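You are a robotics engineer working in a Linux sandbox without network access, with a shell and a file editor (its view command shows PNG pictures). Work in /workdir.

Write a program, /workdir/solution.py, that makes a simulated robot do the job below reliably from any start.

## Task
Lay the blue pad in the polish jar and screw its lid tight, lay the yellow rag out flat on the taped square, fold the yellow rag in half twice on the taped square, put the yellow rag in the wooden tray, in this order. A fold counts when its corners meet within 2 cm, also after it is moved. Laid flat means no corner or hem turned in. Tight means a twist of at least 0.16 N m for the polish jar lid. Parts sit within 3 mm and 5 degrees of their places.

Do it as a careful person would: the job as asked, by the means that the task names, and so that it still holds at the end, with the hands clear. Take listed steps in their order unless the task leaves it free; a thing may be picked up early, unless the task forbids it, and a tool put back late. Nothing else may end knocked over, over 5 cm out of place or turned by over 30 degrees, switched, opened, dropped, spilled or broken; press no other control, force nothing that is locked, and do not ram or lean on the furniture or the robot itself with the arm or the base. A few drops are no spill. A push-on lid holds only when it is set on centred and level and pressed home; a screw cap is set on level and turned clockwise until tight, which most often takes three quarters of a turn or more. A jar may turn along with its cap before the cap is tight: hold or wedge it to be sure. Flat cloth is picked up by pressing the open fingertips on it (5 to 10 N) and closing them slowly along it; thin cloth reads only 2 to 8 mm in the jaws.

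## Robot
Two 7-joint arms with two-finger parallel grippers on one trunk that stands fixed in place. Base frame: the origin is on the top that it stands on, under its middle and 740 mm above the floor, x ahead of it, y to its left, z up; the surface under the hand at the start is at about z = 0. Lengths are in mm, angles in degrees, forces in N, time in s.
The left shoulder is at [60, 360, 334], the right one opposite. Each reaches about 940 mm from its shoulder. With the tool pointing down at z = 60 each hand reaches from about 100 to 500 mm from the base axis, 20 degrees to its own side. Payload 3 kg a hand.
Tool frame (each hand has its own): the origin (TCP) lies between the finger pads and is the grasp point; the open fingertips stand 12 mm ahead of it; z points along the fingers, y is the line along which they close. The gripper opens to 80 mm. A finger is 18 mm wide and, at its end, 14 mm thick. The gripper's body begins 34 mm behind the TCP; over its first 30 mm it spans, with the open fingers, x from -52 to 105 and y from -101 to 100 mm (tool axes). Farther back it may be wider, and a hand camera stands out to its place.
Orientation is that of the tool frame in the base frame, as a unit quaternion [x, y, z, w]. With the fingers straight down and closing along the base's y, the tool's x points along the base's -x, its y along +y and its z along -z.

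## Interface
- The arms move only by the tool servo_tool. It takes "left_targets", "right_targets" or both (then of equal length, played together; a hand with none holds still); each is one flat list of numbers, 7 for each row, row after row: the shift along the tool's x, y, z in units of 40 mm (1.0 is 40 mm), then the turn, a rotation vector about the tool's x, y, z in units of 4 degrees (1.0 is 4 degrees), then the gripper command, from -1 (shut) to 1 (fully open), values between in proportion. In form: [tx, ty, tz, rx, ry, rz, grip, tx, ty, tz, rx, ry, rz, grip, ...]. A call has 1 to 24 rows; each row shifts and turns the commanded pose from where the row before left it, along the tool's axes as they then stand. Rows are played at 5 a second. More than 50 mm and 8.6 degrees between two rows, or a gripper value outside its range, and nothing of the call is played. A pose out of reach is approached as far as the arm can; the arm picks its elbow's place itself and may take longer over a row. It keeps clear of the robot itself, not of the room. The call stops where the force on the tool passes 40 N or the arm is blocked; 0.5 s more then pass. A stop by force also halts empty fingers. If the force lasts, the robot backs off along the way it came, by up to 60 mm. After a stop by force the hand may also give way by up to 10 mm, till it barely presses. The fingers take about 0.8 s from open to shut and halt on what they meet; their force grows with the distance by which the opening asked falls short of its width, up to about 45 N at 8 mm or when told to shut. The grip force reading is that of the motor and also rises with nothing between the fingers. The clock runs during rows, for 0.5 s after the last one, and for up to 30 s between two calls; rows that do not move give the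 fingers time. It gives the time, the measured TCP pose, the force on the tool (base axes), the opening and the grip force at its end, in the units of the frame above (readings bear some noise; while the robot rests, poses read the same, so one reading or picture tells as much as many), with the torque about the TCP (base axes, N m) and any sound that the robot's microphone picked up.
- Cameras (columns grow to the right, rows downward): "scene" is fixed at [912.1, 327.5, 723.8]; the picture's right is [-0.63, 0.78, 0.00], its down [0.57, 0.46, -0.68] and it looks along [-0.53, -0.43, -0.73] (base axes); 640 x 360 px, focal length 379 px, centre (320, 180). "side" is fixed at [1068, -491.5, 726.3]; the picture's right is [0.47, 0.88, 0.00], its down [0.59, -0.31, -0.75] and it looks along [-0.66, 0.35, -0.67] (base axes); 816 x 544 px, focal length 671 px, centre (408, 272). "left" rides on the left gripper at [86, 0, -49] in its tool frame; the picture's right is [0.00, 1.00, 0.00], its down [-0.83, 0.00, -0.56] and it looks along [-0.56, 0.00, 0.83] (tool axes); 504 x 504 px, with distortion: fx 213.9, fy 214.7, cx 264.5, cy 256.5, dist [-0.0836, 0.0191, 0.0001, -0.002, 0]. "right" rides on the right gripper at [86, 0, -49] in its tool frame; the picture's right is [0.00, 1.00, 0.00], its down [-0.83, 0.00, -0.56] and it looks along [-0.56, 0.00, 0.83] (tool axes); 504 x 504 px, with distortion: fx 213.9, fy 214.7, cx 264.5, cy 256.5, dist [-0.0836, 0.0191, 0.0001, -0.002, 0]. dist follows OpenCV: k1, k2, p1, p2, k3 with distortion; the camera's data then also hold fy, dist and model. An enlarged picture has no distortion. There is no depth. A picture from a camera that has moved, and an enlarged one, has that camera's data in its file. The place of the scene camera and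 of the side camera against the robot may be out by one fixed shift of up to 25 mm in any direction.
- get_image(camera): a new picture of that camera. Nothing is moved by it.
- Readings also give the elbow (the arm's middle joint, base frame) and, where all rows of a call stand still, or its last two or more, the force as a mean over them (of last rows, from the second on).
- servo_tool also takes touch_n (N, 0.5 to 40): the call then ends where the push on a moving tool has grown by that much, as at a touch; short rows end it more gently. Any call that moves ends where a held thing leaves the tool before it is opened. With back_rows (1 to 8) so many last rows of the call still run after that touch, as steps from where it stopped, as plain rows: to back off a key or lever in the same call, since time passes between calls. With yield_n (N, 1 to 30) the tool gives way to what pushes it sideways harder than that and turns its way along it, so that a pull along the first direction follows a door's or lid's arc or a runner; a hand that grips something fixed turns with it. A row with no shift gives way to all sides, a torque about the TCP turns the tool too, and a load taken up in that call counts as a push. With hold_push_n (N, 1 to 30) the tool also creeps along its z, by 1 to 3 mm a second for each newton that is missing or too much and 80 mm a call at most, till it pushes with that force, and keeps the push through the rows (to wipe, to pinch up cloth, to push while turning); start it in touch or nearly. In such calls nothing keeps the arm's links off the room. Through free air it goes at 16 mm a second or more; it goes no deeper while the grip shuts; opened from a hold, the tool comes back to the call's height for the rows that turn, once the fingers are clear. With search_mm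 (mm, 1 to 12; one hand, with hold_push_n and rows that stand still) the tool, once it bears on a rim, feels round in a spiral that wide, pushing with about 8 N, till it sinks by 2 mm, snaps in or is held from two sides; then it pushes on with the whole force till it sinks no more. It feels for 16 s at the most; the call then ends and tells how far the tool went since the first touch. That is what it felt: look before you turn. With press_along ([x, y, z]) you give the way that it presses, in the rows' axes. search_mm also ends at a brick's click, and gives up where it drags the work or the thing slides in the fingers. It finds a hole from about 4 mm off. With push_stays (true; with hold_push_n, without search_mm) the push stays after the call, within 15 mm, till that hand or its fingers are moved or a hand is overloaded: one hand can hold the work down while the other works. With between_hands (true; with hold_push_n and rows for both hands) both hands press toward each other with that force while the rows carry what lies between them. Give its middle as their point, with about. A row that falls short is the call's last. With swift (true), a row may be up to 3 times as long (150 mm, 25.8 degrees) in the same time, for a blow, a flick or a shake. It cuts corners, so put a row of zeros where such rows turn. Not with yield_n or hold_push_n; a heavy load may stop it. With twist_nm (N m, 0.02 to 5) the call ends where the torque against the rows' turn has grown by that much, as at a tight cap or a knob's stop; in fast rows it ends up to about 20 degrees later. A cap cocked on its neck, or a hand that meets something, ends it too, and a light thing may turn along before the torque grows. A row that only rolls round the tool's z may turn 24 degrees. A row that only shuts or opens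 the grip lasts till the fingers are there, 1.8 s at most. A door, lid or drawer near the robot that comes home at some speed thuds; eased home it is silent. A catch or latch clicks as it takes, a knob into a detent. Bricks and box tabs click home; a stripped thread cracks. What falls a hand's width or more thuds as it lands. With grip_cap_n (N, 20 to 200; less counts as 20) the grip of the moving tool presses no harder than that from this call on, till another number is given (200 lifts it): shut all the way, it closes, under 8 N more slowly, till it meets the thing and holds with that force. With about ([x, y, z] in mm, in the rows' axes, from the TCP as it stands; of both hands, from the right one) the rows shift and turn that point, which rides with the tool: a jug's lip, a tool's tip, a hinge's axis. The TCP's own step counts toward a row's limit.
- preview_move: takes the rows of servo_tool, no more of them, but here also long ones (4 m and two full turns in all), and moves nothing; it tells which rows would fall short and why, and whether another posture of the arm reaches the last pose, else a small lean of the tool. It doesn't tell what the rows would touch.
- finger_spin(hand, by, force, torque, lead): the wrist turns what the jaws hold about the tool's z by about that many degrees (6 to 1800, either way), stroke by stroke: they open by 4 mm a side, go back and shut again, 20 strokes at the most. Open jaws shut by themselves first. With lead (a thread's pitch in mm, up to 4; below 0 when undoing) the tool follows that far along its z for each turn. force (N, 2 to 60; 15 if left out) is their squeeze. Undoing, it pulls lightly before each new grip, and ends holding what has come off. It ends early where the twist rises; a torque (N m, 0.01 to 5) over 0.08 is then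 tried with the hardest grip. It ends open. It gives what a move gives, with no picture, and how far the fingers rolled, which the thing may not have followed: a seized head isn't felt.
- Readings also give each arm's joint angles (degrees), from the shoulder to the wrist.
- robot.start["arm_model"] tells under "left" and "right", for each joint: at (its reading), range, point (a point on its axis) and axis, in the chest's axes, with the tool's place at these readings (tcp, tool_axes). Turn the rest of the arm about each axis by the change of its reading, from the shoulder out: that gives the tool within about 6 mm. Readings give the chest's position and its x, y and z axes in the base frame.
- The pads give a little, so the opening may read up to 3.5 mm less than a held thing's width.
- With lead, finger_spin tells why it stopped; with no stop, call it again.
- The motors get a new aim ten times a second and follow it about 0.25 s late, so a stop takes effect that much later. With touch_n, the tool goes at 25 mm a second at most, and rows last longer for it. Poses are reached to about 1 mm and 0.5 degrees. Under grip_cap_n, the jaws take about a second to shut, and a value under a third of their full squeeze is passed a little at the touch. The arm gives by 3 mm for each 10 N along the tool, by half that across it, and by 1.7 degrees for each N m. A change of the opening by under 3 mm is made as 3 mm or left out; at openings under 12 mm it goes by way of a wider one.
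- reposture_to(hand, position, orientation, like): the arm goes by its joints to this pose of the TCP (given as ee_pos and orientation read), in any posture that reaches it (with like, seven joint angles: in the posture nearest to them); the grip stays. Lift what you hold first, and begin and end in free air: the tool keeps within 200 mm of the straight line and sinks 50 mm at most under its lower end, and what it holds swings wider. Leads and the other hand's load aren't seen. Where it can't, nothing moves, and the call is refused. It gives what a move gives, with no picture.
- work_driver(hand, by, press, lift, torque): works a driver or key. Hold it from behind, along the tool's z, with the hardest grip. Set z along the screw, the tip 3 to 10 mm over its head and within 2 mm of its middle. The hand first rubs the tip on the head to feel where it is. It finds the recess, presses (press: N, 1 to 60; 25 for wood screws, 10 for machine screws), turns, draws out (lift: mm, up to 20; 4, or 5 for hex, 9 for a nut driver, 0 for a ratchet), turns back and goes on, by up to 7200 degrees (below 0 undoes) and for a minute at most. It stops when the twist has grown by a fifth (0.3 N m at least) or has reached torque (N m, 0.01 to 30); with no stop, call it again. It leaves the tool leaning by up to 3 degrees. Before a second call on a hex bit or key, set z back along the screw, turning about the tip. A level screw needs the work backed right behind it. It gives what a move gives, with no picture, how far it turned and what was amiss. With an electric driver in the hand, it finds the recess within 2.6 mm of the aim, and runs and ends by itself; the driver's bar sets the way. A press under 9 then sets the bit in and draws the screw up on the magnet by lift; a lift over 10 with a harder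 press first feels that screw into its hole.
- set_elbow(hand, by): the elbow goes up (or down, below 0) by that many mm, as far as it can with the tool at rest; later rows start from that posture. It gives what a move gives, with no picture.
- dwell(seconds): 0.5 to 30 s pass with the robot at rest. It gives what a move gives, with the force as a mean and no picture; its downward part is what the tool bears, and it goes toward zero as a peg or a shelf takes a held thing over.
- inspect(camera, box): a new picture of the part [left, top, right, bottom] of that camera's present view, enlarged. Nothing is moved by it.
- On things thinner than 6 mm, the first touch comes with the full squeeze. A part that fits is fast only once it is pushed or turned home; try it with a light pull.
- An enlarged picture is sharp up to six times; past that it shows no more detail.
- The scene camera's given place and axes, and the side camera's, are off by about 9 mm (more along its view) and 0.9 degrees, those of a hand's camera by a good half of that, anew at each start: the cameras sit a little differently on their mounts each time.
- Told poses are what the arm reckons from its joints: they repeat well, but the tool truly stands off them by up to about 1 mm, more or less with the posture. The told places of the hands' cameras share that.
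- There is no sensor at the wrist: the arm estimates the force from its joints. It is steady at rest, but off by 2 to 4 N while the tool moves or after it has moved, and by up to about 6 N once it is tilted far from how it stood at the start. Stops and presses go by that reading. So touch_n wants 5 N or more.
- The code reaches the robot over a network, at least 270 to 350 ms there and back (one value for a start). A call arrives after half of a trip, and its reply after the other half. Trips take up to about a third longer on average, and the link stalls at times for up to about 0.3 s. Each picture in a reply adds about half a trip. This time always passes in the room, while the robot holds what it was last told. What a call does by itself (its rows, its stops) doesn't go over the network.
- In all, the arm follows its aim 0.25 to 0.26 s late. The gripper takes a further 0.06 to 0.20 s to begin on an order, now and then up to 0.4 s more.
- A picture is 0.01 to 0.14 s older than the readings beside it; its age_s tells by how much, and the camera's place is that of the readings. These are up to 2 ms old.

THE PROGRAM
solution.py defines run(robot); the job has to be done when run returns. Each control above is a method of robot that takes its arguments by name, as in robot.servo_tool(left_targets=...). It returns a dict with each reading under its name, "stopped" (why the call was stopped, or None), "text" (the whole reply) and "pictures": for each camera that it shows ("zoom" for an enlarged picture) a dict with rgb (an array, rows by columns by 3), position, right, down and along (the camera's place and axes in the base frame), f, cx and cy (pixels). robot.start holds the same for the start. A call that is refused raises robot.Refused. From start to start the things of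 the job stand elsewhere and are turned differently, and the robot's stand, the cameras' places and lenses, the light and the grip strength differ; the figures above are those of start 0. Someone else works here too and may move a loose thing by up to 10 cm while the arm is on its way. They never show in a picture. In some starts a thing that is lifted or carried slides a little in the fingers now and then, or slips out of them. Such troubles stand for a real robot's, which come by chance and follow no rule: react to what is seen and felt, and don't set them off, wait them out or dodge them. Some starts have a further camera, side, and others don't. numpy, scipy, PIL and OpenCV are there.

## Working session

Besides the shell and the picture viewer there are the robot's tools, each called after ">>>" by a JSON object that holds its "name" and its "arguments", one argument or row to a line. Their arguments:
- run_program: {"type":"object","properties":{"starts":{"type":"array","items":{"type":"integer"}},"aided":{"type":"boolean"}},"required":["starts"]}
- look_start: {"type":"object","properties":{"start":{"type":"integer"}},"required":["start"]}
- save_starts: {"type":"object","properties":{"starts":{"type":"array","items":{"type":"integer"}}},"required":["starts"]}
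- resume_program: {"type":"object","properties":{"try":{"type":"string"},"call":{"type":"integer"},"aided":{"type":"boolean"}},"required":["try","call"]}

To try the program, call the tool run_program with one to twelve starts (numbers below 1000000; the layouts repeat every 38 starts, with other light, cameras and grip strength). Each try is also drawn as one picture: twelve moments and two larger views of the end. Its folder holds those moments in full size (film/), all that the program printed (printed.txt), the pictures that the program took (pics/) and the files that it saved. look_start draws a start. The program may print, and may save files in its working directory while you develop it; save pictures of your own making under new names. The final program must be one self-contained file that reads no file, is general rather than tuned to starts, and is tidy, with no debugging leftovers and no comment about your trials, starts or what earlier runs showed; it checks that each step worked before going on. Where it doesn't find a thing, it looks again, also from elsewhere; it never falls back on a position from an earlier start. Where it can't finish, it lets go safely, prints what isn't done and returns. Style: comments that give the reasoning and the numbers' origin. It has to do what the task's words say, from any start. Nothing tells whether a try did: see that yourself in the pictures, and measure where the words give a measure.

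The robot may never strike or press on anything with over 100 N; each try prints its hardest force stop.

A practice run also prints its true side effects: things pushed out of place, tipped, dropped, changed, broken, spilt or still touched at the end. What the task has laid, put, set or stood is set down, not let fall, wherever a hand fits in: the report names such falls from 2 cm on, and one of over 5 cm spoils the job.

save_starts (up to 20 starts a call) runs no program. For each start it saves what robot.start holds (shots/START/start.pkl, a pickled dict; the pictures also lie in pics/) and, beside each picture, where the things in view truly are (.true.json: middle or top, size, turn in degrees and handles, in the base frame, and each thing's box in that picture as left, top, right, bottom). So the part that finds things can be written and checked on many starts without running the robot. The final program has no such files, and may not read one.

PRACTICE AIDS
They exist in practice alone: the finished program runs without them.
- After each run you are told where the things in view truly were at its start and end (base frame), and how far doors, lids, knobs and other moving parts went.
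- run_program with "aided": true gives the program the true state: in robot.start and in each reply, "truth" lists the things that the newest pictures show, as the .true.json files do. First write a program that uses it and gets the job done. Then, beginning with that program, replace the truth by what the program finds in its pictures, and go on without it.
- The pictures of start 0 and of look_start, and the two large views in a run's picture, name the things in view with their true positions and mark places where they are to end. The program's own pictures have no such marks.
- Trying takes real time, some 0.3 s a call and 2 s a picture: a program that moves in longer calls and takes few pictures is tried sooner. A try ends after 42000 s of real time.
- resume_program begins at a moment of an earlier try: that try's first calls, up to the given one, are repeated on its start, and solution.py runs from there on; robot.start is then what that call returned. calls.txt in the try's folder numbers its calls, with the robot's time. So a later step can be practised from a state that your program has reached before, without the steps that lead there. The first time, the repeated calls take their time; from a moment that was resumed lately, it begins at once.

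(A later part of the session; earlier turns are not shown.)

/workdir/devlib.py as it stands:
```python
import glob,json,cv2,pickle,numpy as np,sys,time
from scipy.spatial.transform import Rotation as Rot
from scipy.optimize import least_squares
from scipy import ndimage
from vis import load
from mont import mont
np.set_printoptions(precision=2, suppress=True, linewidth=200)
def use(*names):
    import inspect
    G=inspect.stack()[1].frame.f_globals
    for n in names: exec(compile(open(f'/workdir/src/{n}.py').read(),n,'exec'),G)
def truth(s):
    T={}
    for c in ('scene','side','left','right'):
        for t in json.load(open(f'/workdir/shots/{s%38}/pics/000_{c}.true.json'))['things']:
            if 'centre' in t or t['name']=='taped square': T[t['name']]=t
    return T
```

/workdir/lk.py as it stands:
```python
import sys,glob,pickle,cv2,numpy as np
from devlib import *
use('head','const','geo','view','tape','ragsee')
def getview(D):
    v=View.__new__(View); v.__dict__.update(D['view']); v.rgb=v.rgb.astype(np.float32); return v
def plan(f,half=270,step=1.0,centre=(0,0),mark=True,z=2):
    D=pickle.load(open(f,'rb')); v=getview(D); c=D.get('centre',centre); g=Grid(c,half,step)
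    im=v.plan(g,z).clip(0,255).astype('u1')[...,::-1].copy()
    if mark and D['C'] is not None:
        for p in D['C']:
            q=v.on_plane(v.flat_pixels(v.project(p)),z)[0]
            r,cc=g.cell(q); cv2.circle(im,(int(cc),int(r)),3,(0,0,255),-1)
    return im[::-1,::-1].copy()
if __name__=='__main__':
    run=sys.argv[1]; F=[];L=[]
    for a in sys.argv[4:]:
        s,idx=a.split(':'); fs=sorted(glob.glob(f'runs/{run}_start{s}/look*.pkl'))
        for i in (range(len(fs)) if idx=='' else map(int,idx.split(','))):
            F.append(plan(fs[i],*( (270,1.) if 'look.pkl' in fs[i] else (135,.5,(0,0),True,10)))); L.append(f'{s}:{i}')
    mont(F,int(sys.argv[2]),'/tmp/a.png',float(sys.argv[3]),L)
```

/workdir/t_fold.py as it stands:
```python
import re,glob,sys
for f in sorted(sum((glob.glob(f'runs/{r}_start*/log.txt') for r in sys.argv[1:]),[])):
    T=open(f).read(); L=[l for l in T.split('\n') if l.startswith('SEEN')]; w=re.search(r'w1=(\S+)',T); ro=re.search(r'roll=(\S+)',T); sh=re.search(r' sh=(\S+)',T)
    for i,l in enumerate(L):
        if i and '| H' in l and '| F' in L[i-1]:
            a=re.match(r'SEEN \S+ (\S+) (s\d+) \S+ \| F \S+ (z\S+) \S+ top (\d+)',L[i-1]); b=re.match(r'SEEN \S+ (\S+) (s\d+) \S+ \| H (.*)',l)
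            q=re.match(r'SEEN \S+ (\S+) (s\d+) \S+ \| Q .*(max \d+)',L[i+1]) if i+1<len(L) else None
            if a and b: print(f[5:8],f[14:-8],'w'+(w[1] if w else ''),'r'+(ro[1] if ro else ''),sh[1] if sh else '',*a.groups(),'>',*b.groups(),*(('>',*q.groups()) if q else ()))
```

```bash
cd /workdir; for s in 38 40 45 49 51 70; do grep -B4 LOST runs/041_start$s/log.txt | grep -E "grips|pinch|cut|LOST" | cut -c1-140; done; grep -h "other arm" runs/041_start*/log.txt | cut -c1-200 | head -12; sed -n 17,24p runs/041_start49/calls.txt
```

```text
  grips [177,121,-145] [-170,159,-52]
   pinch z12.8 w1.6 w10.6
  taut 338 F1 w1.6 0.0 LOST
  grips [-138,-63,45] [132,-61,135]
   pinch z12.8 w0.0 w3.2
   pinch z12.1 w12.0
  taut 352 F2 w1.8 0.0 LOST
  grips [100,187,-126] [-213,174,-39]
   pinch z12.8 w2.7 w1.5
  taut 302 F0 w2.5 0.0 LOST
  grips [167,163,-140] [-148,173,-50]
   pinch z12.8 w1.9 w2.3
  taut 304 F0 w0.0 2.3 LOST
  grips [-127,-52,45] [124,-52,135]
   pinch z12.8 w0.0 w0.0
   pinch z12.1 w2.3 w2.2
    cut 205 reach left hand out of reach, approached as far as the arm can: row 3 (row 3: the arm would meet the other arm; short by 6.0 mm 
  taut 230 F1 w2.3 2.0 LOST
  grips [4,93,-177] [-137,-76,53]
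   pinch z12.8 w3.9 w1.8
  taut 394 F0 w0.0 1.8 LOST
  grips [-111,-147,53] [169,-170,132]
   pinch z12.8 w2.9 w0.0
   pinch z12.1 w2.2
  taut 308 F0 w0.0 2.2 LOST
  grips [4,96,-159] [-137,-76,50]
   pinch z12.8 w2.8 w2.5
  taut 395 F0 w2.8 0.0 LOST
  grips [-263,83,7] [98,64,147]
   pinch z12.8 w1.9 w3.1
  taut 352 F0 w0.0 2.8 LOST
    cut 96 reach left hand out of reach, approached as far as the arm can: row 15 (row 15: the arm would meet the other arm; short by 11.0 mm and 2.0 degrees) [58,40,15,94,-12,47,119]
    cut 97 reach left hand out of reach, approached as far as the arm can: row 1 (row 1: the arm would meet the other arm; short by 33.0 mm and 0.0 degrees) [58,40,15,94,-13,47,118]
    cut 106 reach left hand out of reach, approached as far as the arm can: row 16 (row 16: the arm would meet the other arm; short by 11.0 mm and 1.0 degrees) [61,41,11,93,-10,48,118]
    cut 238 reach left hand out of reach, approached as far as the arm can: row 5 (row 5: the arm would meet the other arm; short by 11.0 mm and 1.0 degrees) righ [36,26,15,120,-5,62,9] [9,5,13,153,-1
    cut 402 reach left hand out of reach, approached as far as the arm can: row 6 (row 6: the arm would meet the other arm; short by 25.0 mm and 2.0 degrees) [38,27,13,119,-4,60,9] [-34,14,54,154,-30,
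    cut 405 reach right hand out of reach, approached as far as the arm can: row 5 (row 5: the arm would meet the other arm; short by 37.0 mm and 0.0 degrees) [52,22,-2,120,2,64,3] [-35,11,56,155,-27,
    cut 169 reach left hand out of reach, approached as far as the arm can: row 15 (row 15: the arm would meet the other arm; short by 22.0 mm and 3.0 degrees) [58,40,14,93,-13,48,118]
    cut 180 reach left hand out of reach, approached as far as the arm can: row 15 (row 15: the arm would meet the other arm; short by 21.0 mm and 1.0 degrees) [63,41,9,92,-8,48,117]
    cut 224 reach left hand out of reach, approached as far as the arm can: row 6 (row 6: the arm would meet the other arm; short by 25.0 mm and 0.0 degrees) [19,23,34,123,-9,66,15] [6,-11,19,158,-8,5
    cut 466 reach left hand out of reach, approached as far as the arm can: row 6 (row 6: the arm would meet the other arm; short by 38.0 mm and 0.0 degrees) [22,24,31,123,-9,65,15] [10,-10,14,158,-9,
    cut 205 reach left hand out of reach, approached as far as the arm can: row 3 (row 3: the arm would meet the other arm; short by 6.0 mm and 1.0 degrees) [60,32,0,112,0,36,98] [-5,27,21,123,-18,33,
    cut 372 reach left hand out of reach, approached as far as the arm can: row 5 (row 5: the arm would meet the other arm; short by 18.0 mm and 1.0 degrees) [32,26,18,119,-6,62,10] [-35,10,55,154,-25
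17 28.8 s get_image
18 31.8 s servo_tool
19 35.8 s servo_tool
20 38.7 s servo_tool
21 54.9 s servo_tool
22 56.5 s servo_tool
23 61.5 s servo_tool
24 67.0 s servo_tool
```

```bash
cd /workdir; python t_fold.py 041 | cut -c4-; grep -h -A3 "| H" runs/041_start*/log.txt | grep -E "pinch|grips" | cut -c1-60 | paste - - - | head -20
```

```text
 38 w(38,) r0  [331,369,335,369] s4 z[1,1,3,1] 7 > [336,186,333,187] s2 far[-1,-2] near[1,-3] top 14
 38 w(38,) r0  [330,365,332,371] s7 z[5,1,2,18] 18 > [338,181,334,191] s10 far[-1,-5] near[8,-6] top 23
 39 w(46,) r0  [375,335,370,335] s4 z[3,1,6,1] 9 > [374,168,372,168] s5 far[0,-9] near[0,-5] top 14
 39 w(46,) r0  [332,366,337,375] s6 z[3,16,5,12] 16 > [336,190,341,188] s4 far[23,-19] near[9,-5] top 13
 40 w(54,) r0  [369,331,366,332] s6 z[1,1,2,1] 8 > [370,169,367,168] s5 far[8,-6] near[4,-11] top 15
 41 w(38,) r0  [334,367,333,369] s6 z[1,2,1,3] 8 > [335,186,336,186] s3 far[-8,2] near[-2,-4] top 15
 41 w(38,) r0  [372,330,374,333] s6 z[1,1,13,5] 13 > [369,168,372,164] s4 far[-7,-3] near[-3,-2] top 13
 42 w(46,) r0  [336,370,333,370] s5 z[1,3,6,2] 8 > [333,188,338,184] s3 far[-7,2] near[-2,-4] top 12
 42 w(46,) r0  [333,371,337,372] s3 z[5,1,10,2] 10 > [336,188,336,191] s4 far[0,-5] near[1,-3] top 13
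 45 w(54,) r0  [332,370,333,369] s4 z[1,6,2,1] 8 > [335,187,339,187] s4 far[-8,-1] near[-2,-4] top 15
 45 w(54,) r0  [373,332,376,335] s6 z[1,1,1,3] 10 > [374,168,372,168] s5 far[-1,0] near[2,-6] top 16
 46 w(38,) r30  [334,366,330,369] s5 z[1,1,1,2] 7 > [337,182,330,182] s12 far[-6,-2] near[-2,-6] top 28
 46 w(38,) r30  [333,367,332,371] s4 z[1,7,1,1] 9 > [331,178,344,190] s12 far[-18,-9] near[-15,-1] top 23
 47 w(46,) r30  [369,332,371,332] s5 z[1,1,1,4] 6 > [373,167,378,167] s13 far[18,17] near[12,-5] top 16
 47 w(46,) r30  [371,328,373,337] s4 z[4,4,2,9] 9 > [371,165,368,169] s4 far[-3,-2] near[0,-1] top 13
 47 w(46,) r30  [331,368,336,373] s5 z[5,2,9,1] 9 > [338,187,333,189] s3 far[2,-5] near[6,-3] top 10
 51 w(38,) r30  [333,369,335,372] s3 z[1,1,2,1] 6 > [334,188,335,182] s11 far[-2,-6] near[-2,-5] top 26
 64 w(46,) r30  [333,368,335,370] s5 z[1,2,3,1] 5 > [330,190,344,174] s11 far[-11,-7] near[-10,-3] top 23
 64 w(46,) r30  [334,368,336,374] s4 z[7,1,7,7] 7 > [336,188,336,188] s3 far[0,-1] near[3,-1] top 12
  grips [-136,-61,45] [133,-59,135]	   pinch z12.8 w2.4 w0.6	   pinch z12.1 w2.4
  grips [-138,-63,45] [132,-61,135]	   pinch z12.8 w0.0 w3.2	   pinch z12.1 w12.0
  grips [-143,-52,45] [141,-52,135]	   pinch z12.8 w0.0 w2.7	   pinch z12.1 w0.0
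  grips [-130,-52,44] [123,-54,134]	   pinch z12.8 w0.8 w2.7	   pinch z12.1 w0.0
  grips [-154,-65,45] [149,-65,135]	   pinch z12.8 w0.0 w3.4	   pinch z12.1 w4.2
  grips [-144,-53,44] [140,-59,134]	   pinch z12.8 w2.4 w0.0	   pinch z12.1 w0.0
  grips [-139,-65,45] [135,-65,135]	   pinch z12.8 w1.5 w0.0	   pinch z12.1 w3.4
  grips [-135,-63,45] [137,-63,135]	   pinch z12.8 w0.0 w2.9	   pinch z12.1 w3.0
  grips [-127,-52,45] [124,-52,135]	   pinch z12.8 w0.0 w0.0	   pinch z12.1 w2.3 w2.2
  grips [-145,-54,45] [139,-54,135]	   pinch z12.8 w0.4 w2.2	   pinch z12.1 w1.9
  grips [-135,-64,44] [132,-68,134]	   pinch z12.8 w1.3 w1.0	  grips [-149,-71,44] [131,-77,134]
   pinch z12.8 w2.3 w0.0	   pinch z12.1 w2.6	  grips [-141,-54,44] [149,-57,134]
   pinch z12.8 w0.0 w2.4	   pinch z12.1 w3.3	  grips [-141,-56,45] [139,-56,135]
   pinch z12.8 w2.2 w0.0	   pinch z12.1 w2.2	   pinch z13.0 w2.6
  grips [-134,-65,43] [146,-74,133]	   pinch z12.8 w2.2 w0.0	   pinch z12.1 w0.4
  grips [-137,-66,45] [135,-66,135]	   pinch z12.8 w0.0 w2.5	   pinch z12.1 w0.4
```

```bash
cd /workdir; cat src/polish.py src/round.py; cat strip.py build.sh
```

```text
class Polish:
    """The pad, the jar and its lid: the left hand's work, in the frame of the taped square."""

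    # Camera places and yaws for a look from above; the first shows the bench's left part.
    LOOKOUTS = (((20, 320), 0), ((-70, 380), -50), ((20, 140), 20), ((60, 330), -150))
    # How far under a thing's top the fingertips go, the opening asked for, and the least opening
    # that shows a hold. The pad is soft: 10 mm of squeeze holds it with about 6 N.
    GRIPS = {JAR: (27, 0, 47), LID: (11, 0, 47), PAD: (8, 24, 24.6)}
    FOUND = 0.26  # a thing's edges support its fit by 0.3 to 0.75, the bare bench by 0.2 at most
    START_YAW = 55  # a clockwise stroke begins at this end of the wrist's range

    def __init__(self, rig, eyes):
        self.rig, self.eyes = rig, eyes
        self.places = {JAR: [], PAD: [], LID: []}
        self.board = Box(self.LOOKOUTS[0][0], 0, 0)

    def do(self):
        """Looks at the jar and does what it needs next, so that whatever failed is done again."""
        for _ in range(10):
            jar = self.find(JAR)
            # A jar on the board's edge would tip under the lid, one by the tape be hit later.
            if jar.tilt > 6 or jar.top[1] < 255:
                if self.take(jar):
                    self.set_down(JAR)
            elif not self.has_pad(jar):
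                self.lay_pad(jar)
            elif self.close(jar):
                return
        raise Unfinished("the pad or the lid would not stay in place")

    def overlook(self, xy, yaw):
        axes, grid = down(yaw, 18), Grid(xy, 270, 1.5)
        self.rig.travel(left=(at(xy, 350) - axes @ self.eyes.lenses["left"].pos, axes))
        view = self.eyes.view("left")
        keep(self, "over", [view])  #dev
        for kind in self.places:
            # Half of the board's height serves for a thing on it as for one beside it.
            self.places[kind] = [place for place in spots(view, kind, grid, BOARD_TOP / 2 + kind.height)
                                 if self.rig.reaches("left", place[:2])]
        self.board = find_board(view, grid) or self.board

    def examine(self, kind, top):
        """Fits a thing to pictures from all round it, in which the camera's errors cancel."""
        rig = self.rig
        yaws = sorted(self.START_YAW - 90 * np.arange(4), reverse=rig.yaw("left") > -80)
        rig.travel(left=(at(top, max(top[2] + 72, 105)), down(rig.yaw("left"))))
        views = []
        for yaw in yaws:
            rig.roll("left", rig.yaw("left") - yaw)
            views.append(self.eyes.close_view("left", top - UP * kind.height / 2, 55))
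        thing = Thing(kind, views, top)
        keep(self, kind.name, views, thing, top)  #dev
        return thing if thing.fit > self.FOUND and thing.tilt < 40 else None

    def find(self, kind):
        """Tries where the thing was last seen, then looks over the bench from several places."""
        for lookout in (None, *self.LOOKOUTS):
            if lookout:
                self.overlook(*lookout)
            for place in self.places[kind][:2 if lookout else 1]:
                thing = self.examine(kind, place)
                if thing:
                    self.places[kind] = [thing.top]
                    return thing
        raise Unfinished("the %s can't be found" % kind.name)

    def still_there(self, thing):
        """A last look, since someone may have moved it; a shift of 3 mm halves the support."""
        view = self.eyes.close_view("left", thing.top - UP * thing.kind.height / 2, 55)
        support = Edges(view).support(thing.kind, thing.pose[None])[0]
        print("   last look %s %.2f of %.2f" % (thing.kind.name, support, thing.fit))  #dev
        return support > 0.7 * thing.fit

    @staticmethod
    def has_pad(jar):
        """Blue fills the mouth from every side, and none shows over the rim."""
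        mouth = jar.top - 2 * UP
        return all(share(view, padness, mouth, (0, 12)) > 0.7 and share(view, padness, mouth, (22, 28)) < 0.1
                   for view in jar.views)

    def holds(self, kind):
        return self.GRIPS[kind][2] < self.rig.width("left") < 2 * kind.radius + 4

    def grip_axes(self, thing, tcp, opening):
        """Axes for a grip along the thing's axis, at the yaw that best keeps the fingers and the
        gripper's body off what lies around."""
        lean = turn(np.cross(UP, thing.axis), thing.tilt)
        ground = Grid(tcp, 130, 4).points().reshape(-1, 3)
        ground[self.board.inset(ground) > -2, 2] = BOARD_TOP
        around = np.concatenate([ground] + [Grid(places[0], kind.radius, 3).points(places[0][2]).reshape(-1, 3)
                                            for kind, places in self.places.items()
                                            if places and kind is not thing.kind])

        def cost(yaw):
            x, y, z = ((around - tcp) @ lean @ down(yaw)).T
            fingers = (np.abs(x) < 13) & (np.abs(np.abs(y) - opening / 2 - 8) < 13) & (z < TIPS + 1)
            body = (x > -55) & (x < 108) & (np.abs(y) < 103) & (z < -31)
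            # On a leaning thing the camera goes to the high side and the jaws lie level.
            askew = thing.tilt * abs(wrap(yaw - bearing(thing.axis)))
            return 50 * fingers.sum() + 10 * body.sum() + askew / 10 + abs(yaw - self.rig.yaw("left")) / 5

        return lean @ down(min(np.arange(-250, 51, 5), key=cost))

    def take(self, thing):
        """Picks a thing up and holds it level. False, with empty jaws, if that fails."""
        rig = self.rig
        depth, squeeze, _ = self.GRIPS[thing.kind]
        opening = 2 * thing.kind.radius + 18
        tcp = thing.top + thing.axis * (TIPS - depth)
        axes, above = self.grip_axes(thing, tcp, opening), tcp + 50 * thing.axis
        if not (rig.follow([dict(left=(at(above, rig.aim["left"][0][2]), axes, opening)), dict(left=(above,))])
                and self.still_there(thing)):
            return False
        if (rig.move(left=(tcp + (depth + 8) * thing.axis,), step=20)
                and rig.follow([dict(left=(tcp,), step=5)], touch_n=10)):
            rig.move(left=(None, None, squeeze))
        state(self, "gripped", False)  #dev
        gripped = self.holds(thing.kind)
        if not gripped:
            rig.move(left=(None, None, opening))
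        rig.follow([dict(left=(tcp + 15 * thing.axis,), step=8), dict(left=(at(tcp, 105), down(rig.yaw("left"))))])
        return gripped and self.holds(thing.kind)

    def set_down(self, kind):
        """Stands what the hand holds on the nearest free part of the board."""
        rig = self.rig
        places = Grid(self.board.middle, 120, 4).points().reshape(-1, 3)
        room = np.minimum(self.board.inset(places) - 30, places[:, 1] - 280)
        for other, seen_at in self.places.items():
            if seen_at and other is not kind:
                room = np.minimum(room, np.linalg.norm((places - seen_at[0])[:, :2], axis=1) - 70)
        way = np.linalg.norm((places - rig.pos("left"))[:, :2], axis=1)
        place = places[np.argmin(way - 20 * np.minimum(room, 0))]
        grip = kind.height - self.GRIPS[kind][0] + TIPS
        rig.follow([dict(left=(at(place, rig.aim["left"][0][2]),)),
                    dict(left=(at(place, BOARD_TOP + grip + 8),), step=20)])
        rig.lower("left", grip - 4)
        rig.release("left", 2 * kind.radius + 18)
        rig.move(left=(at(place, 120),), step=25)
        self.places[kind] = [at(place, BOARD_TOP + kind.height)]

    def carry(self, kind, jar):
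        """Brings a thing over the jar. Returns the jar as it stands then, or None."""
        rig = self.rig
        if not self.take(self.find(kind)):
            return None
        above = jar.top + 72 * UP
        rig.follow([dict(left=(at(rig.pos("left"), above[2]),)), dict(left=(above,))])
        rig.roll("left", rig.yaw("left") - self.START_YAW)
        if not self.still_there(jar):
            jar = self.find(JAR)
            rig.move(left=(jar.top + 72 * UP,))
            rig.roll("left", rig.yaw("left") - self.START_YAW)
        if not self.holds(kind):
            return None
        return jar if jar.tilt <= 6 else self.set_down(kind)

    def lay_pad(self, jar):
        """The fingers don't fit into the mouth, so they stop 2 mm over the rim, with the pad's
        lower part in it and a few mm left to sink."""
        rig = self.rig
        jar = self.carry(PAD, jar)
        if jar:
            rig.move(left=(jar.top + 26 * UP,), step=25)
            rig.follow([dict(left=(jar.top + (TIPS + 2) * UP,), step=4)], touch_n=10)
            rig.follow([dict(left=(None, None, 42), rest=2), dict(left=(jar.top + 72 * UP,), step=20)])
            state(self, "laid")  #dev
            self.places[PAD] = [jar.top]

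    def close(self, jar):
        """Sets the lid on and screws it down. Its top stands 13 mm over the jar's where it rests
        on the rim, 8 mm on the start of the thread and 2.5 mm when it is home."""
        rig = self.rig
        jar = self.carry(LID, jar)
        if not jar:
            return False
        rig.follow([dict(left=(jar.top + 24 * UP,), step=25), dict(left=(jar.top + 17 * UP,), step=4),
                    dict(left=(jar.top + 10.5 * UP,), step=1.5, rest=3)])
        state(self, "set on %.1f" % (rig.pos("left")[2] - jar.top[2]))  #dev
        if rig.pos("left")[2] > jar.top[2] + 12:
            rig.play({"left": [(*rig.aim["left"], 0)] * 3}, hold_push_n=10, search_mm=4)
            rig.sync(["left"])
            state(self, "searched")  #dev
        place = rig.pos("left")
        for attempt in range(3):
            place = self.screw(place, jar.top[2], regrip=attempt > 0)
            self.places[JAR], self.places[LID] = [at(place, jar.top[2])], [at(place, jar.top[2] + 5)]
            lid = self.examine(LID, self.places[LID][0])
            if not lid or any(share(view, padness, lid.top, (0, 20)) > 0.1 for view in lid.views):
                return False
            height, place = lid.top[2] - jar.top[2], lid.top
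            print("  LID height %.1f tilt %.1f" % (height, lid.tilt))  #dev
            if height < 4.2 and lid.tilt < 5:
                return True
            if height > 10 or lid.tilt > 7:
                break
        if self.take(lid):
            self.set_down(LID)
        return False

    def screw(self, place, jar_top, regrip):
        """The thread takes 450 degrees. No second hand fits beside this one to hold the jar, so the
        jar is wedged between lid and board: under 30 N it turns along only at about 0.28 N m."""
        rig = self.rig
        for degrees, push in ((305, 20), (305, 20), (130, 30)):
            if regrip:
                rig.roll("left", rig.yaw("left") - self.START_YAW)
                rig.follow([dict(left=(at(place, max(place[2], jar_top + 4.5)), down(self.START_YAW), 66),
                                 step=15, rest=1), dict(left=(None, None, 0))])
            if not self.holds(LID):
                break
            rig.roll("left", degrees, 13, hold_push_n=push, twist_nm=0.45)
            state(self, "stroke")  #dev
            rig.release("left", 66)
            place, regrip = rig.pos("left"), True
        rig.release("left", 66)
        rig.move(left=(at(place, jar_top + 75),), step=20)
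        return place


def warmth(colours):
    """1 for the jar's brown, its label and its wax; 0 for the top and the board."""
    return np.clip((-blueness(colours) - 0.04) / 0.08, 0, 1)


def greenness(colours):
    red, green, blue = np.moveaxis(colours, -1, 0)
    return (green - np.maximum(red, blue)) / (red + green + blue + 15)


def darkness(colours):
    """1 for the lid's black. The board in shadow is as dark, but green."""
    red, green, blue = np.moveaxis(colours, -1, 0)
    total = colours.sum(-1) + 15
    dark = np.clip(np.log(0.75 * np.percentile(total, 70) / total) / 0.5, 0, 1) * (total > 15)
    return dark * np.clip(1.5 - (np.abs(green - red) + np.abs(green - blue)) / total / 0.08, 0, 1)


def padness(colours):
    return np.clip((blueness(colours) - 0.05) / 0.12, 0, 1)


# A round thing: its radius and height, how to tell its colour, the band (radii) in which that
# colour shows from above, and the circles that show as edges. A circle is (radius, height,
# side); it shows on the camera's side (1), on the far side (-1) or all round (0).
Kind = namedtuple("Kind", "name radius height colour band circles")
JAR = Kind("jar", 26, 51, warmth, (0, 24),
           ((19.5, 51, 0), (22.3, 49.5, -1), (26, 32.5, 1), (26, 5.5, 1), (26, 0.5, 1)))
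LID = Kind("lid", 27, 14, darkness, (0, 25), ((26.5, 12.7, -1), (25, 14, 1), (26.5, 0, 1)))
PAD = Kind("pad", 17, 16, padness, (0, 16), ((16.7, 14.5, -1), (15.3, 16, 1), (16.7, 0.5, 1)))


def spots(view, kind, grid, z):
    """Likely places of a thing in a picture from above, best first."""
    like = kind.colour(view.plan(grid, z)).astype(np.float32)
    reach = int((kind.radius + 14) / grid.step)
    radii = np.hypot(*np.indices((2 * reach + 1,) * 2) - reach) * grid.step
    inside = (radii >= kind.band[0]) & (radii <= kind.band[1])
    outside = (radii > kind.radius + 5) & (radii < kind.radius + 13)
    score = cv2.filter2D(like, -1, (inside / inside.sum() - outside / outside.sum()).astype(np.float32))
    score = np.pad(cv2.GaussianBlur(score, (0, 0), 2)[reach:-reach, reach:-reach], reach)
    peaks = np.argwhere((score == ndimage.maximum_filter(score, 2 * reach)) & (score > 0.3))
    return [at(grid.place(p), z) for p in sorted(peaks, key=lambda p: -score[tuple(p)])]


def find_board(view, grid):
    """What shows of the green board (230 by 80 mm) as a Box, or None."""
    green = cv2.GaussianBlur(greenness(view.plan(grid, BOARD_TOP)), (0, 0), 1.5) > 0.012
    labels, count = ndimage.label(ndimage.binary_opening(green, iterations=3))
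    if not count:
        return None
    cells = np.argwhere(labels == 1 + np.bincount(labels.ravel())[1:].argmax())
    middle, size, yaw = cv2.minAreaRect(grid.place(cells).astype(np.float32))
    return Box(middle, np.array(size) / 2, yaw) if 120 < max(size) < 260 else None


def share(view, colour, centre, radii):
    """How much of a level ring between two radii shows this colour."""
    points = Grid(centre, radii[1]).points(centre[2])
    off = np.linalg.norm(points - centre, axis=-1)
    return float(colour(view.sample(points))[(off >= radii[0]) & (off <= radii[1])].mean())


class Edges:
    """Colour edges of a picture at several blurs, as a tensor that gives their strength
    across any direction. The logarithm makes them the same in light and in shadow."""

    BLURS = (12, 6, 3, 1.5)

    def __init__(self, view):
        self.view, self.tensors = view, {}
        log = np.log(view.rgb + 12)
        log += 1.5 * (log - log.mean(axis=-1, keepdims=True))  # shadows have no hue edge
        for blur in self.BLURS:
            soft = cv2.GaussianBlur(log, (0, 0), blur) * blur
            y, x = np.gradient(soft, axis=(0, 1))
            self.tensors[blur] = np.dstack([(x * x).sum(-1), (x * y).sum(-1), (y * y).sum(-1)])

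    def support(self, kind, poses, blur=BLURS[-1]):
        """For each pose (middle of the top, lean in x and y), how well its circles lie on
        edges, from 0 to 1."""
        axis = np.column_stack([poses[:, 3:], np.ones(len(poses))])
        axis /= np.linalg.norm(axis, axis=1, keepdims=True)
        side = np.cross(axis, self.view.pos - poses[:, :3])
        side /= np.linalg.norm(side, axis=1, keepdims=True)
        toward = np.cross(side, axis)
        strengths = []
        for radius, height, part in kind.circles:
            ring = heading(np.linspace(*{1: (-72, 72, 20), -1: (80, 280, 28), 0: (0, 351, 40)}[part]))
            pixels = self.view.project((poses[:, :3] - (kind.height - height) * axis)[:, None] + radius * (
                ring[:, :1] * toward[:, None] + ring[:, 1:] * side[:, None])).astype(np.float32)
            x, y = np.moveaxis(np.gradient(pixels, axis=1), -1, 0)
            xx, xy, yy = np.moveaxis(cv2.remap(self.tensors[blur], pixels[..., 0], pixels[..., 1],
                                               cv2.INTER_LINEAR), -1, 0)
            energy = np.maximum(xx * y * y - 2 * xy * x * y + yy * x * x, 0)
            strengths.append(np.sqrt(energy / (x * x + y * y + 1e-6)))
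        strengths = np.concatenate(strengths, axis=1)
        return (strengths / (strengths + 0.1)).mean(axis=1)


class Thing:
    """Where a round thing is, fitted to the edges in one or more pictures by a random
    search that narrows as the blur is taken off."""

    def __init__(self, kind, views, top):
        edges = [Edges(view) for view in views]
        random = np.random.default_rng(0)
        found = []
        for leaning in (0.05, 0.3):  # once as if it stood level, once as if it leant on something
            mean, covariance = np.r_[top, 0, 0], np.diag(np.square([4, 4, 6, leaning, leaning]))
            for blur in np.repeat(Edges.BLURS, 5):
                poses = random.multivariate_normal(mean, covariance, 600)
                best = poses[np.argsort(-sum(e.support(kind, poses, blur) for e in edges))[:50]]
                covariance = 0.25 * covariance + (best - mean).T @ (best - mean) / len(best)
                mean = best.mean(axis=0)
            found.append(([float(e.support(kind, mean[None])[0]) for e in edges], mean))
        fits, self.pose = max(found, key=lambda f: sum(f[0]))
        self.kind, self.views, self.fit = kind, views, min(fits)
        self.top, self.axis = self.pose[:3], unit([*self.pose[3:], 1])
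        self.tilt = float(np.degrees(np.arccos(self.axis[2])))


import glob,cv2,sys
from vis import *
from mont import mont
run=sys.argv[1]; idx=[int(i) for i in sys.argv[2].split(',')]; S=[int(i) for i in sys.argv[3].split(',')]; cols=int(sys.argv[4]); sc=float(sys.argv[5])
ims=[];L=[]
for s in S:
    fs=sorted(glob.glob(f'runs/{run}_start{s}/pics/*_right.png'))
    for i in idx:
        ims.append(ortho(load(fs[i]),(490,-140),230,1.0)[:,:,::-1].copy() if i<len(fs) else np.zeros((460,460,3),np.uint8)); L.append(f'{s}:{i}')
mont(ims,cols,'/tmp/a.png',sc,L)
#!/bin/bash
cat "$@" > /workdir/solution.py
```

```bash
cd /workdir; cat src/tape.py; python lk.py 041 6 0.5 70:4,5,6,8,9 49:3,4,5,8,9,10,11 38:8,9 39:1,2,5,6
```

```text
def table_colour(view):
    """The mean colour of the grey top in this picture: the camera's white balance."""
    colours = view.plan(Grid((480, -100), (200, 350), 5)).reshape(-1, 3)
    grey = np.ptp(colours, axis=1) < 0.3 * colours.max(axis=1)
    colour = np.median(colours[grey], axis=0) if grey.sum() > 50 else np.ones(3)
    return colour / colour.mean()


def blueness(colours):
    """Of white-balanced colours: the top reads 0, tape and pad 0.2, rag and wood -0.3."""
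    return (colours[..., 2] - colours[..., 0]) / (colours.sum(-1) + 15)


class Square:
    """The taped square: four strips, each a line normal . p = offset on the top."""

    def __init__(self, angles, offsets):
        self.angles, self.offsets = np.array(angles, float), np.array(offsets, float)

    @property
    def normals(self):
        return heading(self.angles)

    @property
    def corners(self):
        n, d = self.normals, self.offsets
        return np.array([np.linalg.solve(n[[i - 1, i]], d[[i - 1, i]]) for i in range(4)])

    @property
    def centre(self):
        return self.corners.mean(axis=0)

    @property
    def yaw(self):
        return float(np.mean(self.angles - [0, 90, 180, 270]))


def find_square(views):
    """A first fit: the turn at which the blue on the top falls into two pairs of lines."""
    grid = Grid((450, -150), (330, 450), 3)
    blue = sum((blueness(v.plan(grid)) > 0.1).astype(int) for v in views)
    points = grid.place(np.argwhere(blue >= 2))
    if len(points) < 500:
        return None
    best = (0, None)
    for yaw in np.arange(-45, 45, 1.0):
        score, lines = 0, []
        for normal in heading([yaw, yaw + 90]):
            counts = np.bincount((points @ normal + 1500).astype(int), minlength=3000)
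            counts = ndimage.gaussian_filter1d(counts.astype(float), 6)
            first = counts.argmax()
            score += counts[first]
            counts[max(first - 150, 0):first + 150] = 0
            score += counts.max()
            lines.append(sorted([first - 1500, counts.argmax() - 1500]))
        if score > best[0]:
            (x0, x1), (y0, y1) = lines
            best = (score, Square(yaw + np.array([0, 90, 180, 270]), [x1, y1, -x0, -y0]))
    return best[1]


def tape_marks(view, square):
    """Where the middle of each strip shows in a picture: (directions, strip numbers)."""
    across = np.arange(-30, 30.1, 1.0)
    corners, marks, strips = square.corners, [], []
    for i, normal in enumerate(square.normals):
        along = np.linspace(corners[i], corners[(i + 1) % 4], 40)[4:-4]
        points = along[:, None] + across[None, :, None] * normal
        colours = view.sample(np.dstack([points, np.zeros(points.shape[:2])]))
        for row, colour in zip(points, colours):
            blue = blueness(colour)
            on = np.flatnonzero(blue > blue.max() / 2)
            if blue.max() < 0.13 or not 13 <= len(on) <= 26 or np.ptp(on) >= len(on):
                continue
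            a, b = on[0], on[-1]
            if a < 6 or b > len(across) - 7:
                continue
            # Bare top must show on both sides, or a finger or the rag shifts the middle.
            beside = colour[[a - 6, b + 6]]
            bright = beside.sum(-1)
            if np.abs(blueness(beside)).max() > 0.05 or bright.min() < 0.8 * bright.max():
                continue
            weight = np.clip(blue[a - 5:b + 6] / blue.max() - 0.2, 0, 0.6)
            marks.append([*(weight @ row[a - 5:b + 6] / weight.sum()), 0.0])
            strips.append(i)
    if not marks:
        return np.zeros((0, 3)), np.zeros(0, int)
    return view.flat_pixels(view.project(marks)), np.array(strips)


def calibrate(views, square):
    """Fits both hand cameras' mounts and the square, so that every picture shows the
    tape in the same place. `views` maps a hand to its pictures."""
    mounts = np.zeros((2, 6))
    spread = np.array([0.5, 0.5, 0.5, 5.0, 5.0, 10.0])  # about the stated error of a mount
    for _ in range(2):
        seen = [(k, v, *tape_marks(v, square)) for k, hand in enumerate(HANDS) for v in views[hand]]

        def misfit(x):
            lines, errors = Square(x[12:16], x[16:20]), []
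            for k, view, flat, strips in seen:
                view.remount(x[6 * k:6 * k + 6])
                spots = view.on_plane(flat)
                off = (spots[:, :2] * lines.normals[strips]).sum(-1) - lines.offsets[strips]
                errors.append(off * 350 / np.linalg.norm(spots - view.pos, axis=1))
            return np.concatenate(errors + [(x[:12].reshape(2, 6) / spread).ravel() * 0.5])

        fit = least_squares(misfit, np.r_[mounts.ravel(), square.angles, square.offsets],
                            loss="soft_l1", f_scale=0.7)
        mounts, square = fit.x[:12].reshape(2, 6), Square(fit.x[12:16], fit.x[16:20])
        errors = misfit(fit.x)[:-12]
    return dict(zip(HANDS, mounts)), square, errorsTraceback (most recent call last):
  File "/workdir/lk.py", line 19, in <module>
    F.append(plan(fs[i],*( (270,1.) if 'look.pkl' in fs[i] else (135,.5,(0,0),True,10)))); L.append(f'{s}:{i}')
                  ~~^^^
IndexError: list index out of range
```

View /tmp/a.png

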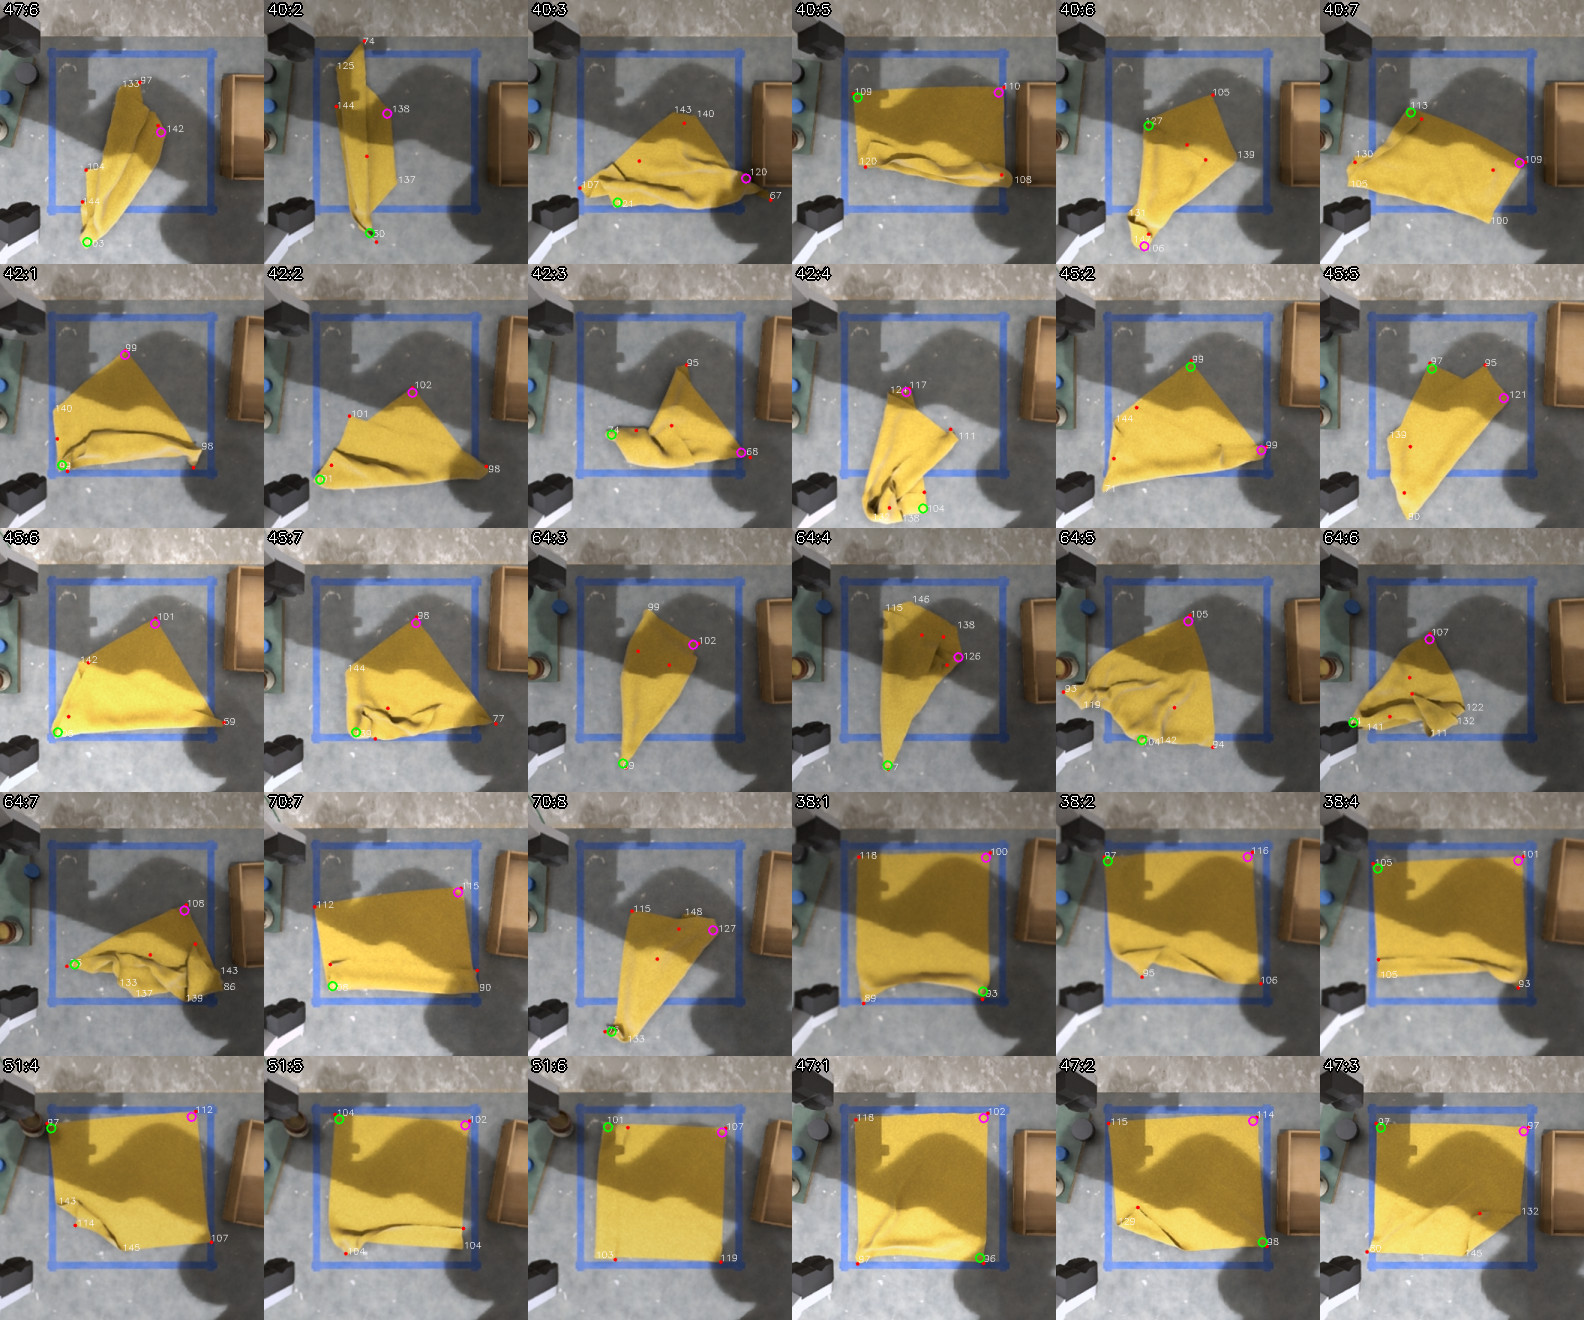

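```bash
cd /workdir; ls; ls src; wc -l src/*; cat b.sh
```

```text
b.sh
build.sh
cams.py
cl.py
cl2.sh
devlib.py
lg.sh
lk.py
mk_looks.py
mk_set.py
mock.py
mont.py
old
pics
pm.py
runs
shots
solution.py
sp.py
src
start0
strip.py
summ.py
t_cal.py
t_fit.py
t_fold.py
t_grip.py
t_jar.py
t_out.py
t_pair.py
t_rag.py
vis.py
zm.sh
const.py
core0.py
dev.py
dev2.py
dev3.py
e1.py
e10.py
e12.py
e13.py
e14.py
e15.py
e16.py
e17.py
e18.py
e19.py
e2.py
e3.py
e4.py
e5.py
e6.py
e7.py
e7a.py
e8.py
e9.py
eyes.py
geo.py
head.py
m10.py
m11.py
m12.py
m13.py
m14.py
m15.py
m16.py
m17.py
m18.py
m19.py
m20.py
m21.py
m22.py
m23.py
m24.py
m25.py
m26.py
m27.py
m28.py
m29.py
m30.py
m31.py
m32.py
polish.py
rag.py
ragsee.py
rig.py
round.py
tape.py
view.py
    11 src/const.py
    76 src/core0.py
    19 src/dev.py
    52 src/dev2.py
    19 src/dev3.py
    22 src/e1.py
    54 src/e10.py
    43 src/e12.py
    28 src/e13.py
    57 src/e14.py
    37 src/e15.py
    44 src/e16.py
    59 src/e17.py
    34 src/e18.py
    22 src/e19.py
    18 src/e2.py
    32 src/e3.py
    16 src/e4.py
    52 src/e5.py
    49 src/e6.py
    90 src/e7.py
    14 src/e7a.py
    16 src/e8.py
    89 src/e9.py
    57 src/eyes.py
    74 src/geo.py
    10 src/head.py
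    44 src/m10.py
    82 src/m11.py
    46 src/m12.py
    34 src/m13.py
    26 src/m14.py
    21 src/m15.py
    22 src/m16.py
    25 src/m17.py
     8 src/m18.py
    10 src/m19.py
     8 src/m20.py
    10 src/m21.py
    12 src/m22.py
     8 src/m23.py
     9 src/m24.py
    10 src/m25.py
    17 src/m26.py
    31 src/m27.py
    52 src/m28.py
    16 src/m29.py
    17 src/m30.py
    26 src/m31.py
    15 src/m32.py
   220 src/polish.py
   333 src/rag.py
   100 src/ragsee.py
   184 src/rig.py
   122 src/round.py
   112 src/tape.py
    67 src/view.py
  2781 total
#!/bin/bash
# b.sh part... : dev build with the common parts
cd /workdir; F=""; for n in head const geo view tape rig eyes round polish ragsee rag dev dev2 dev3 "$@"; do F="$F src/$n.py"; done; cat $F > solution.py; python mock.py ${M:-0}; tail -${T:-3} /tmp/mock_start${M:-0}/log.txt | cut -c1-170
```

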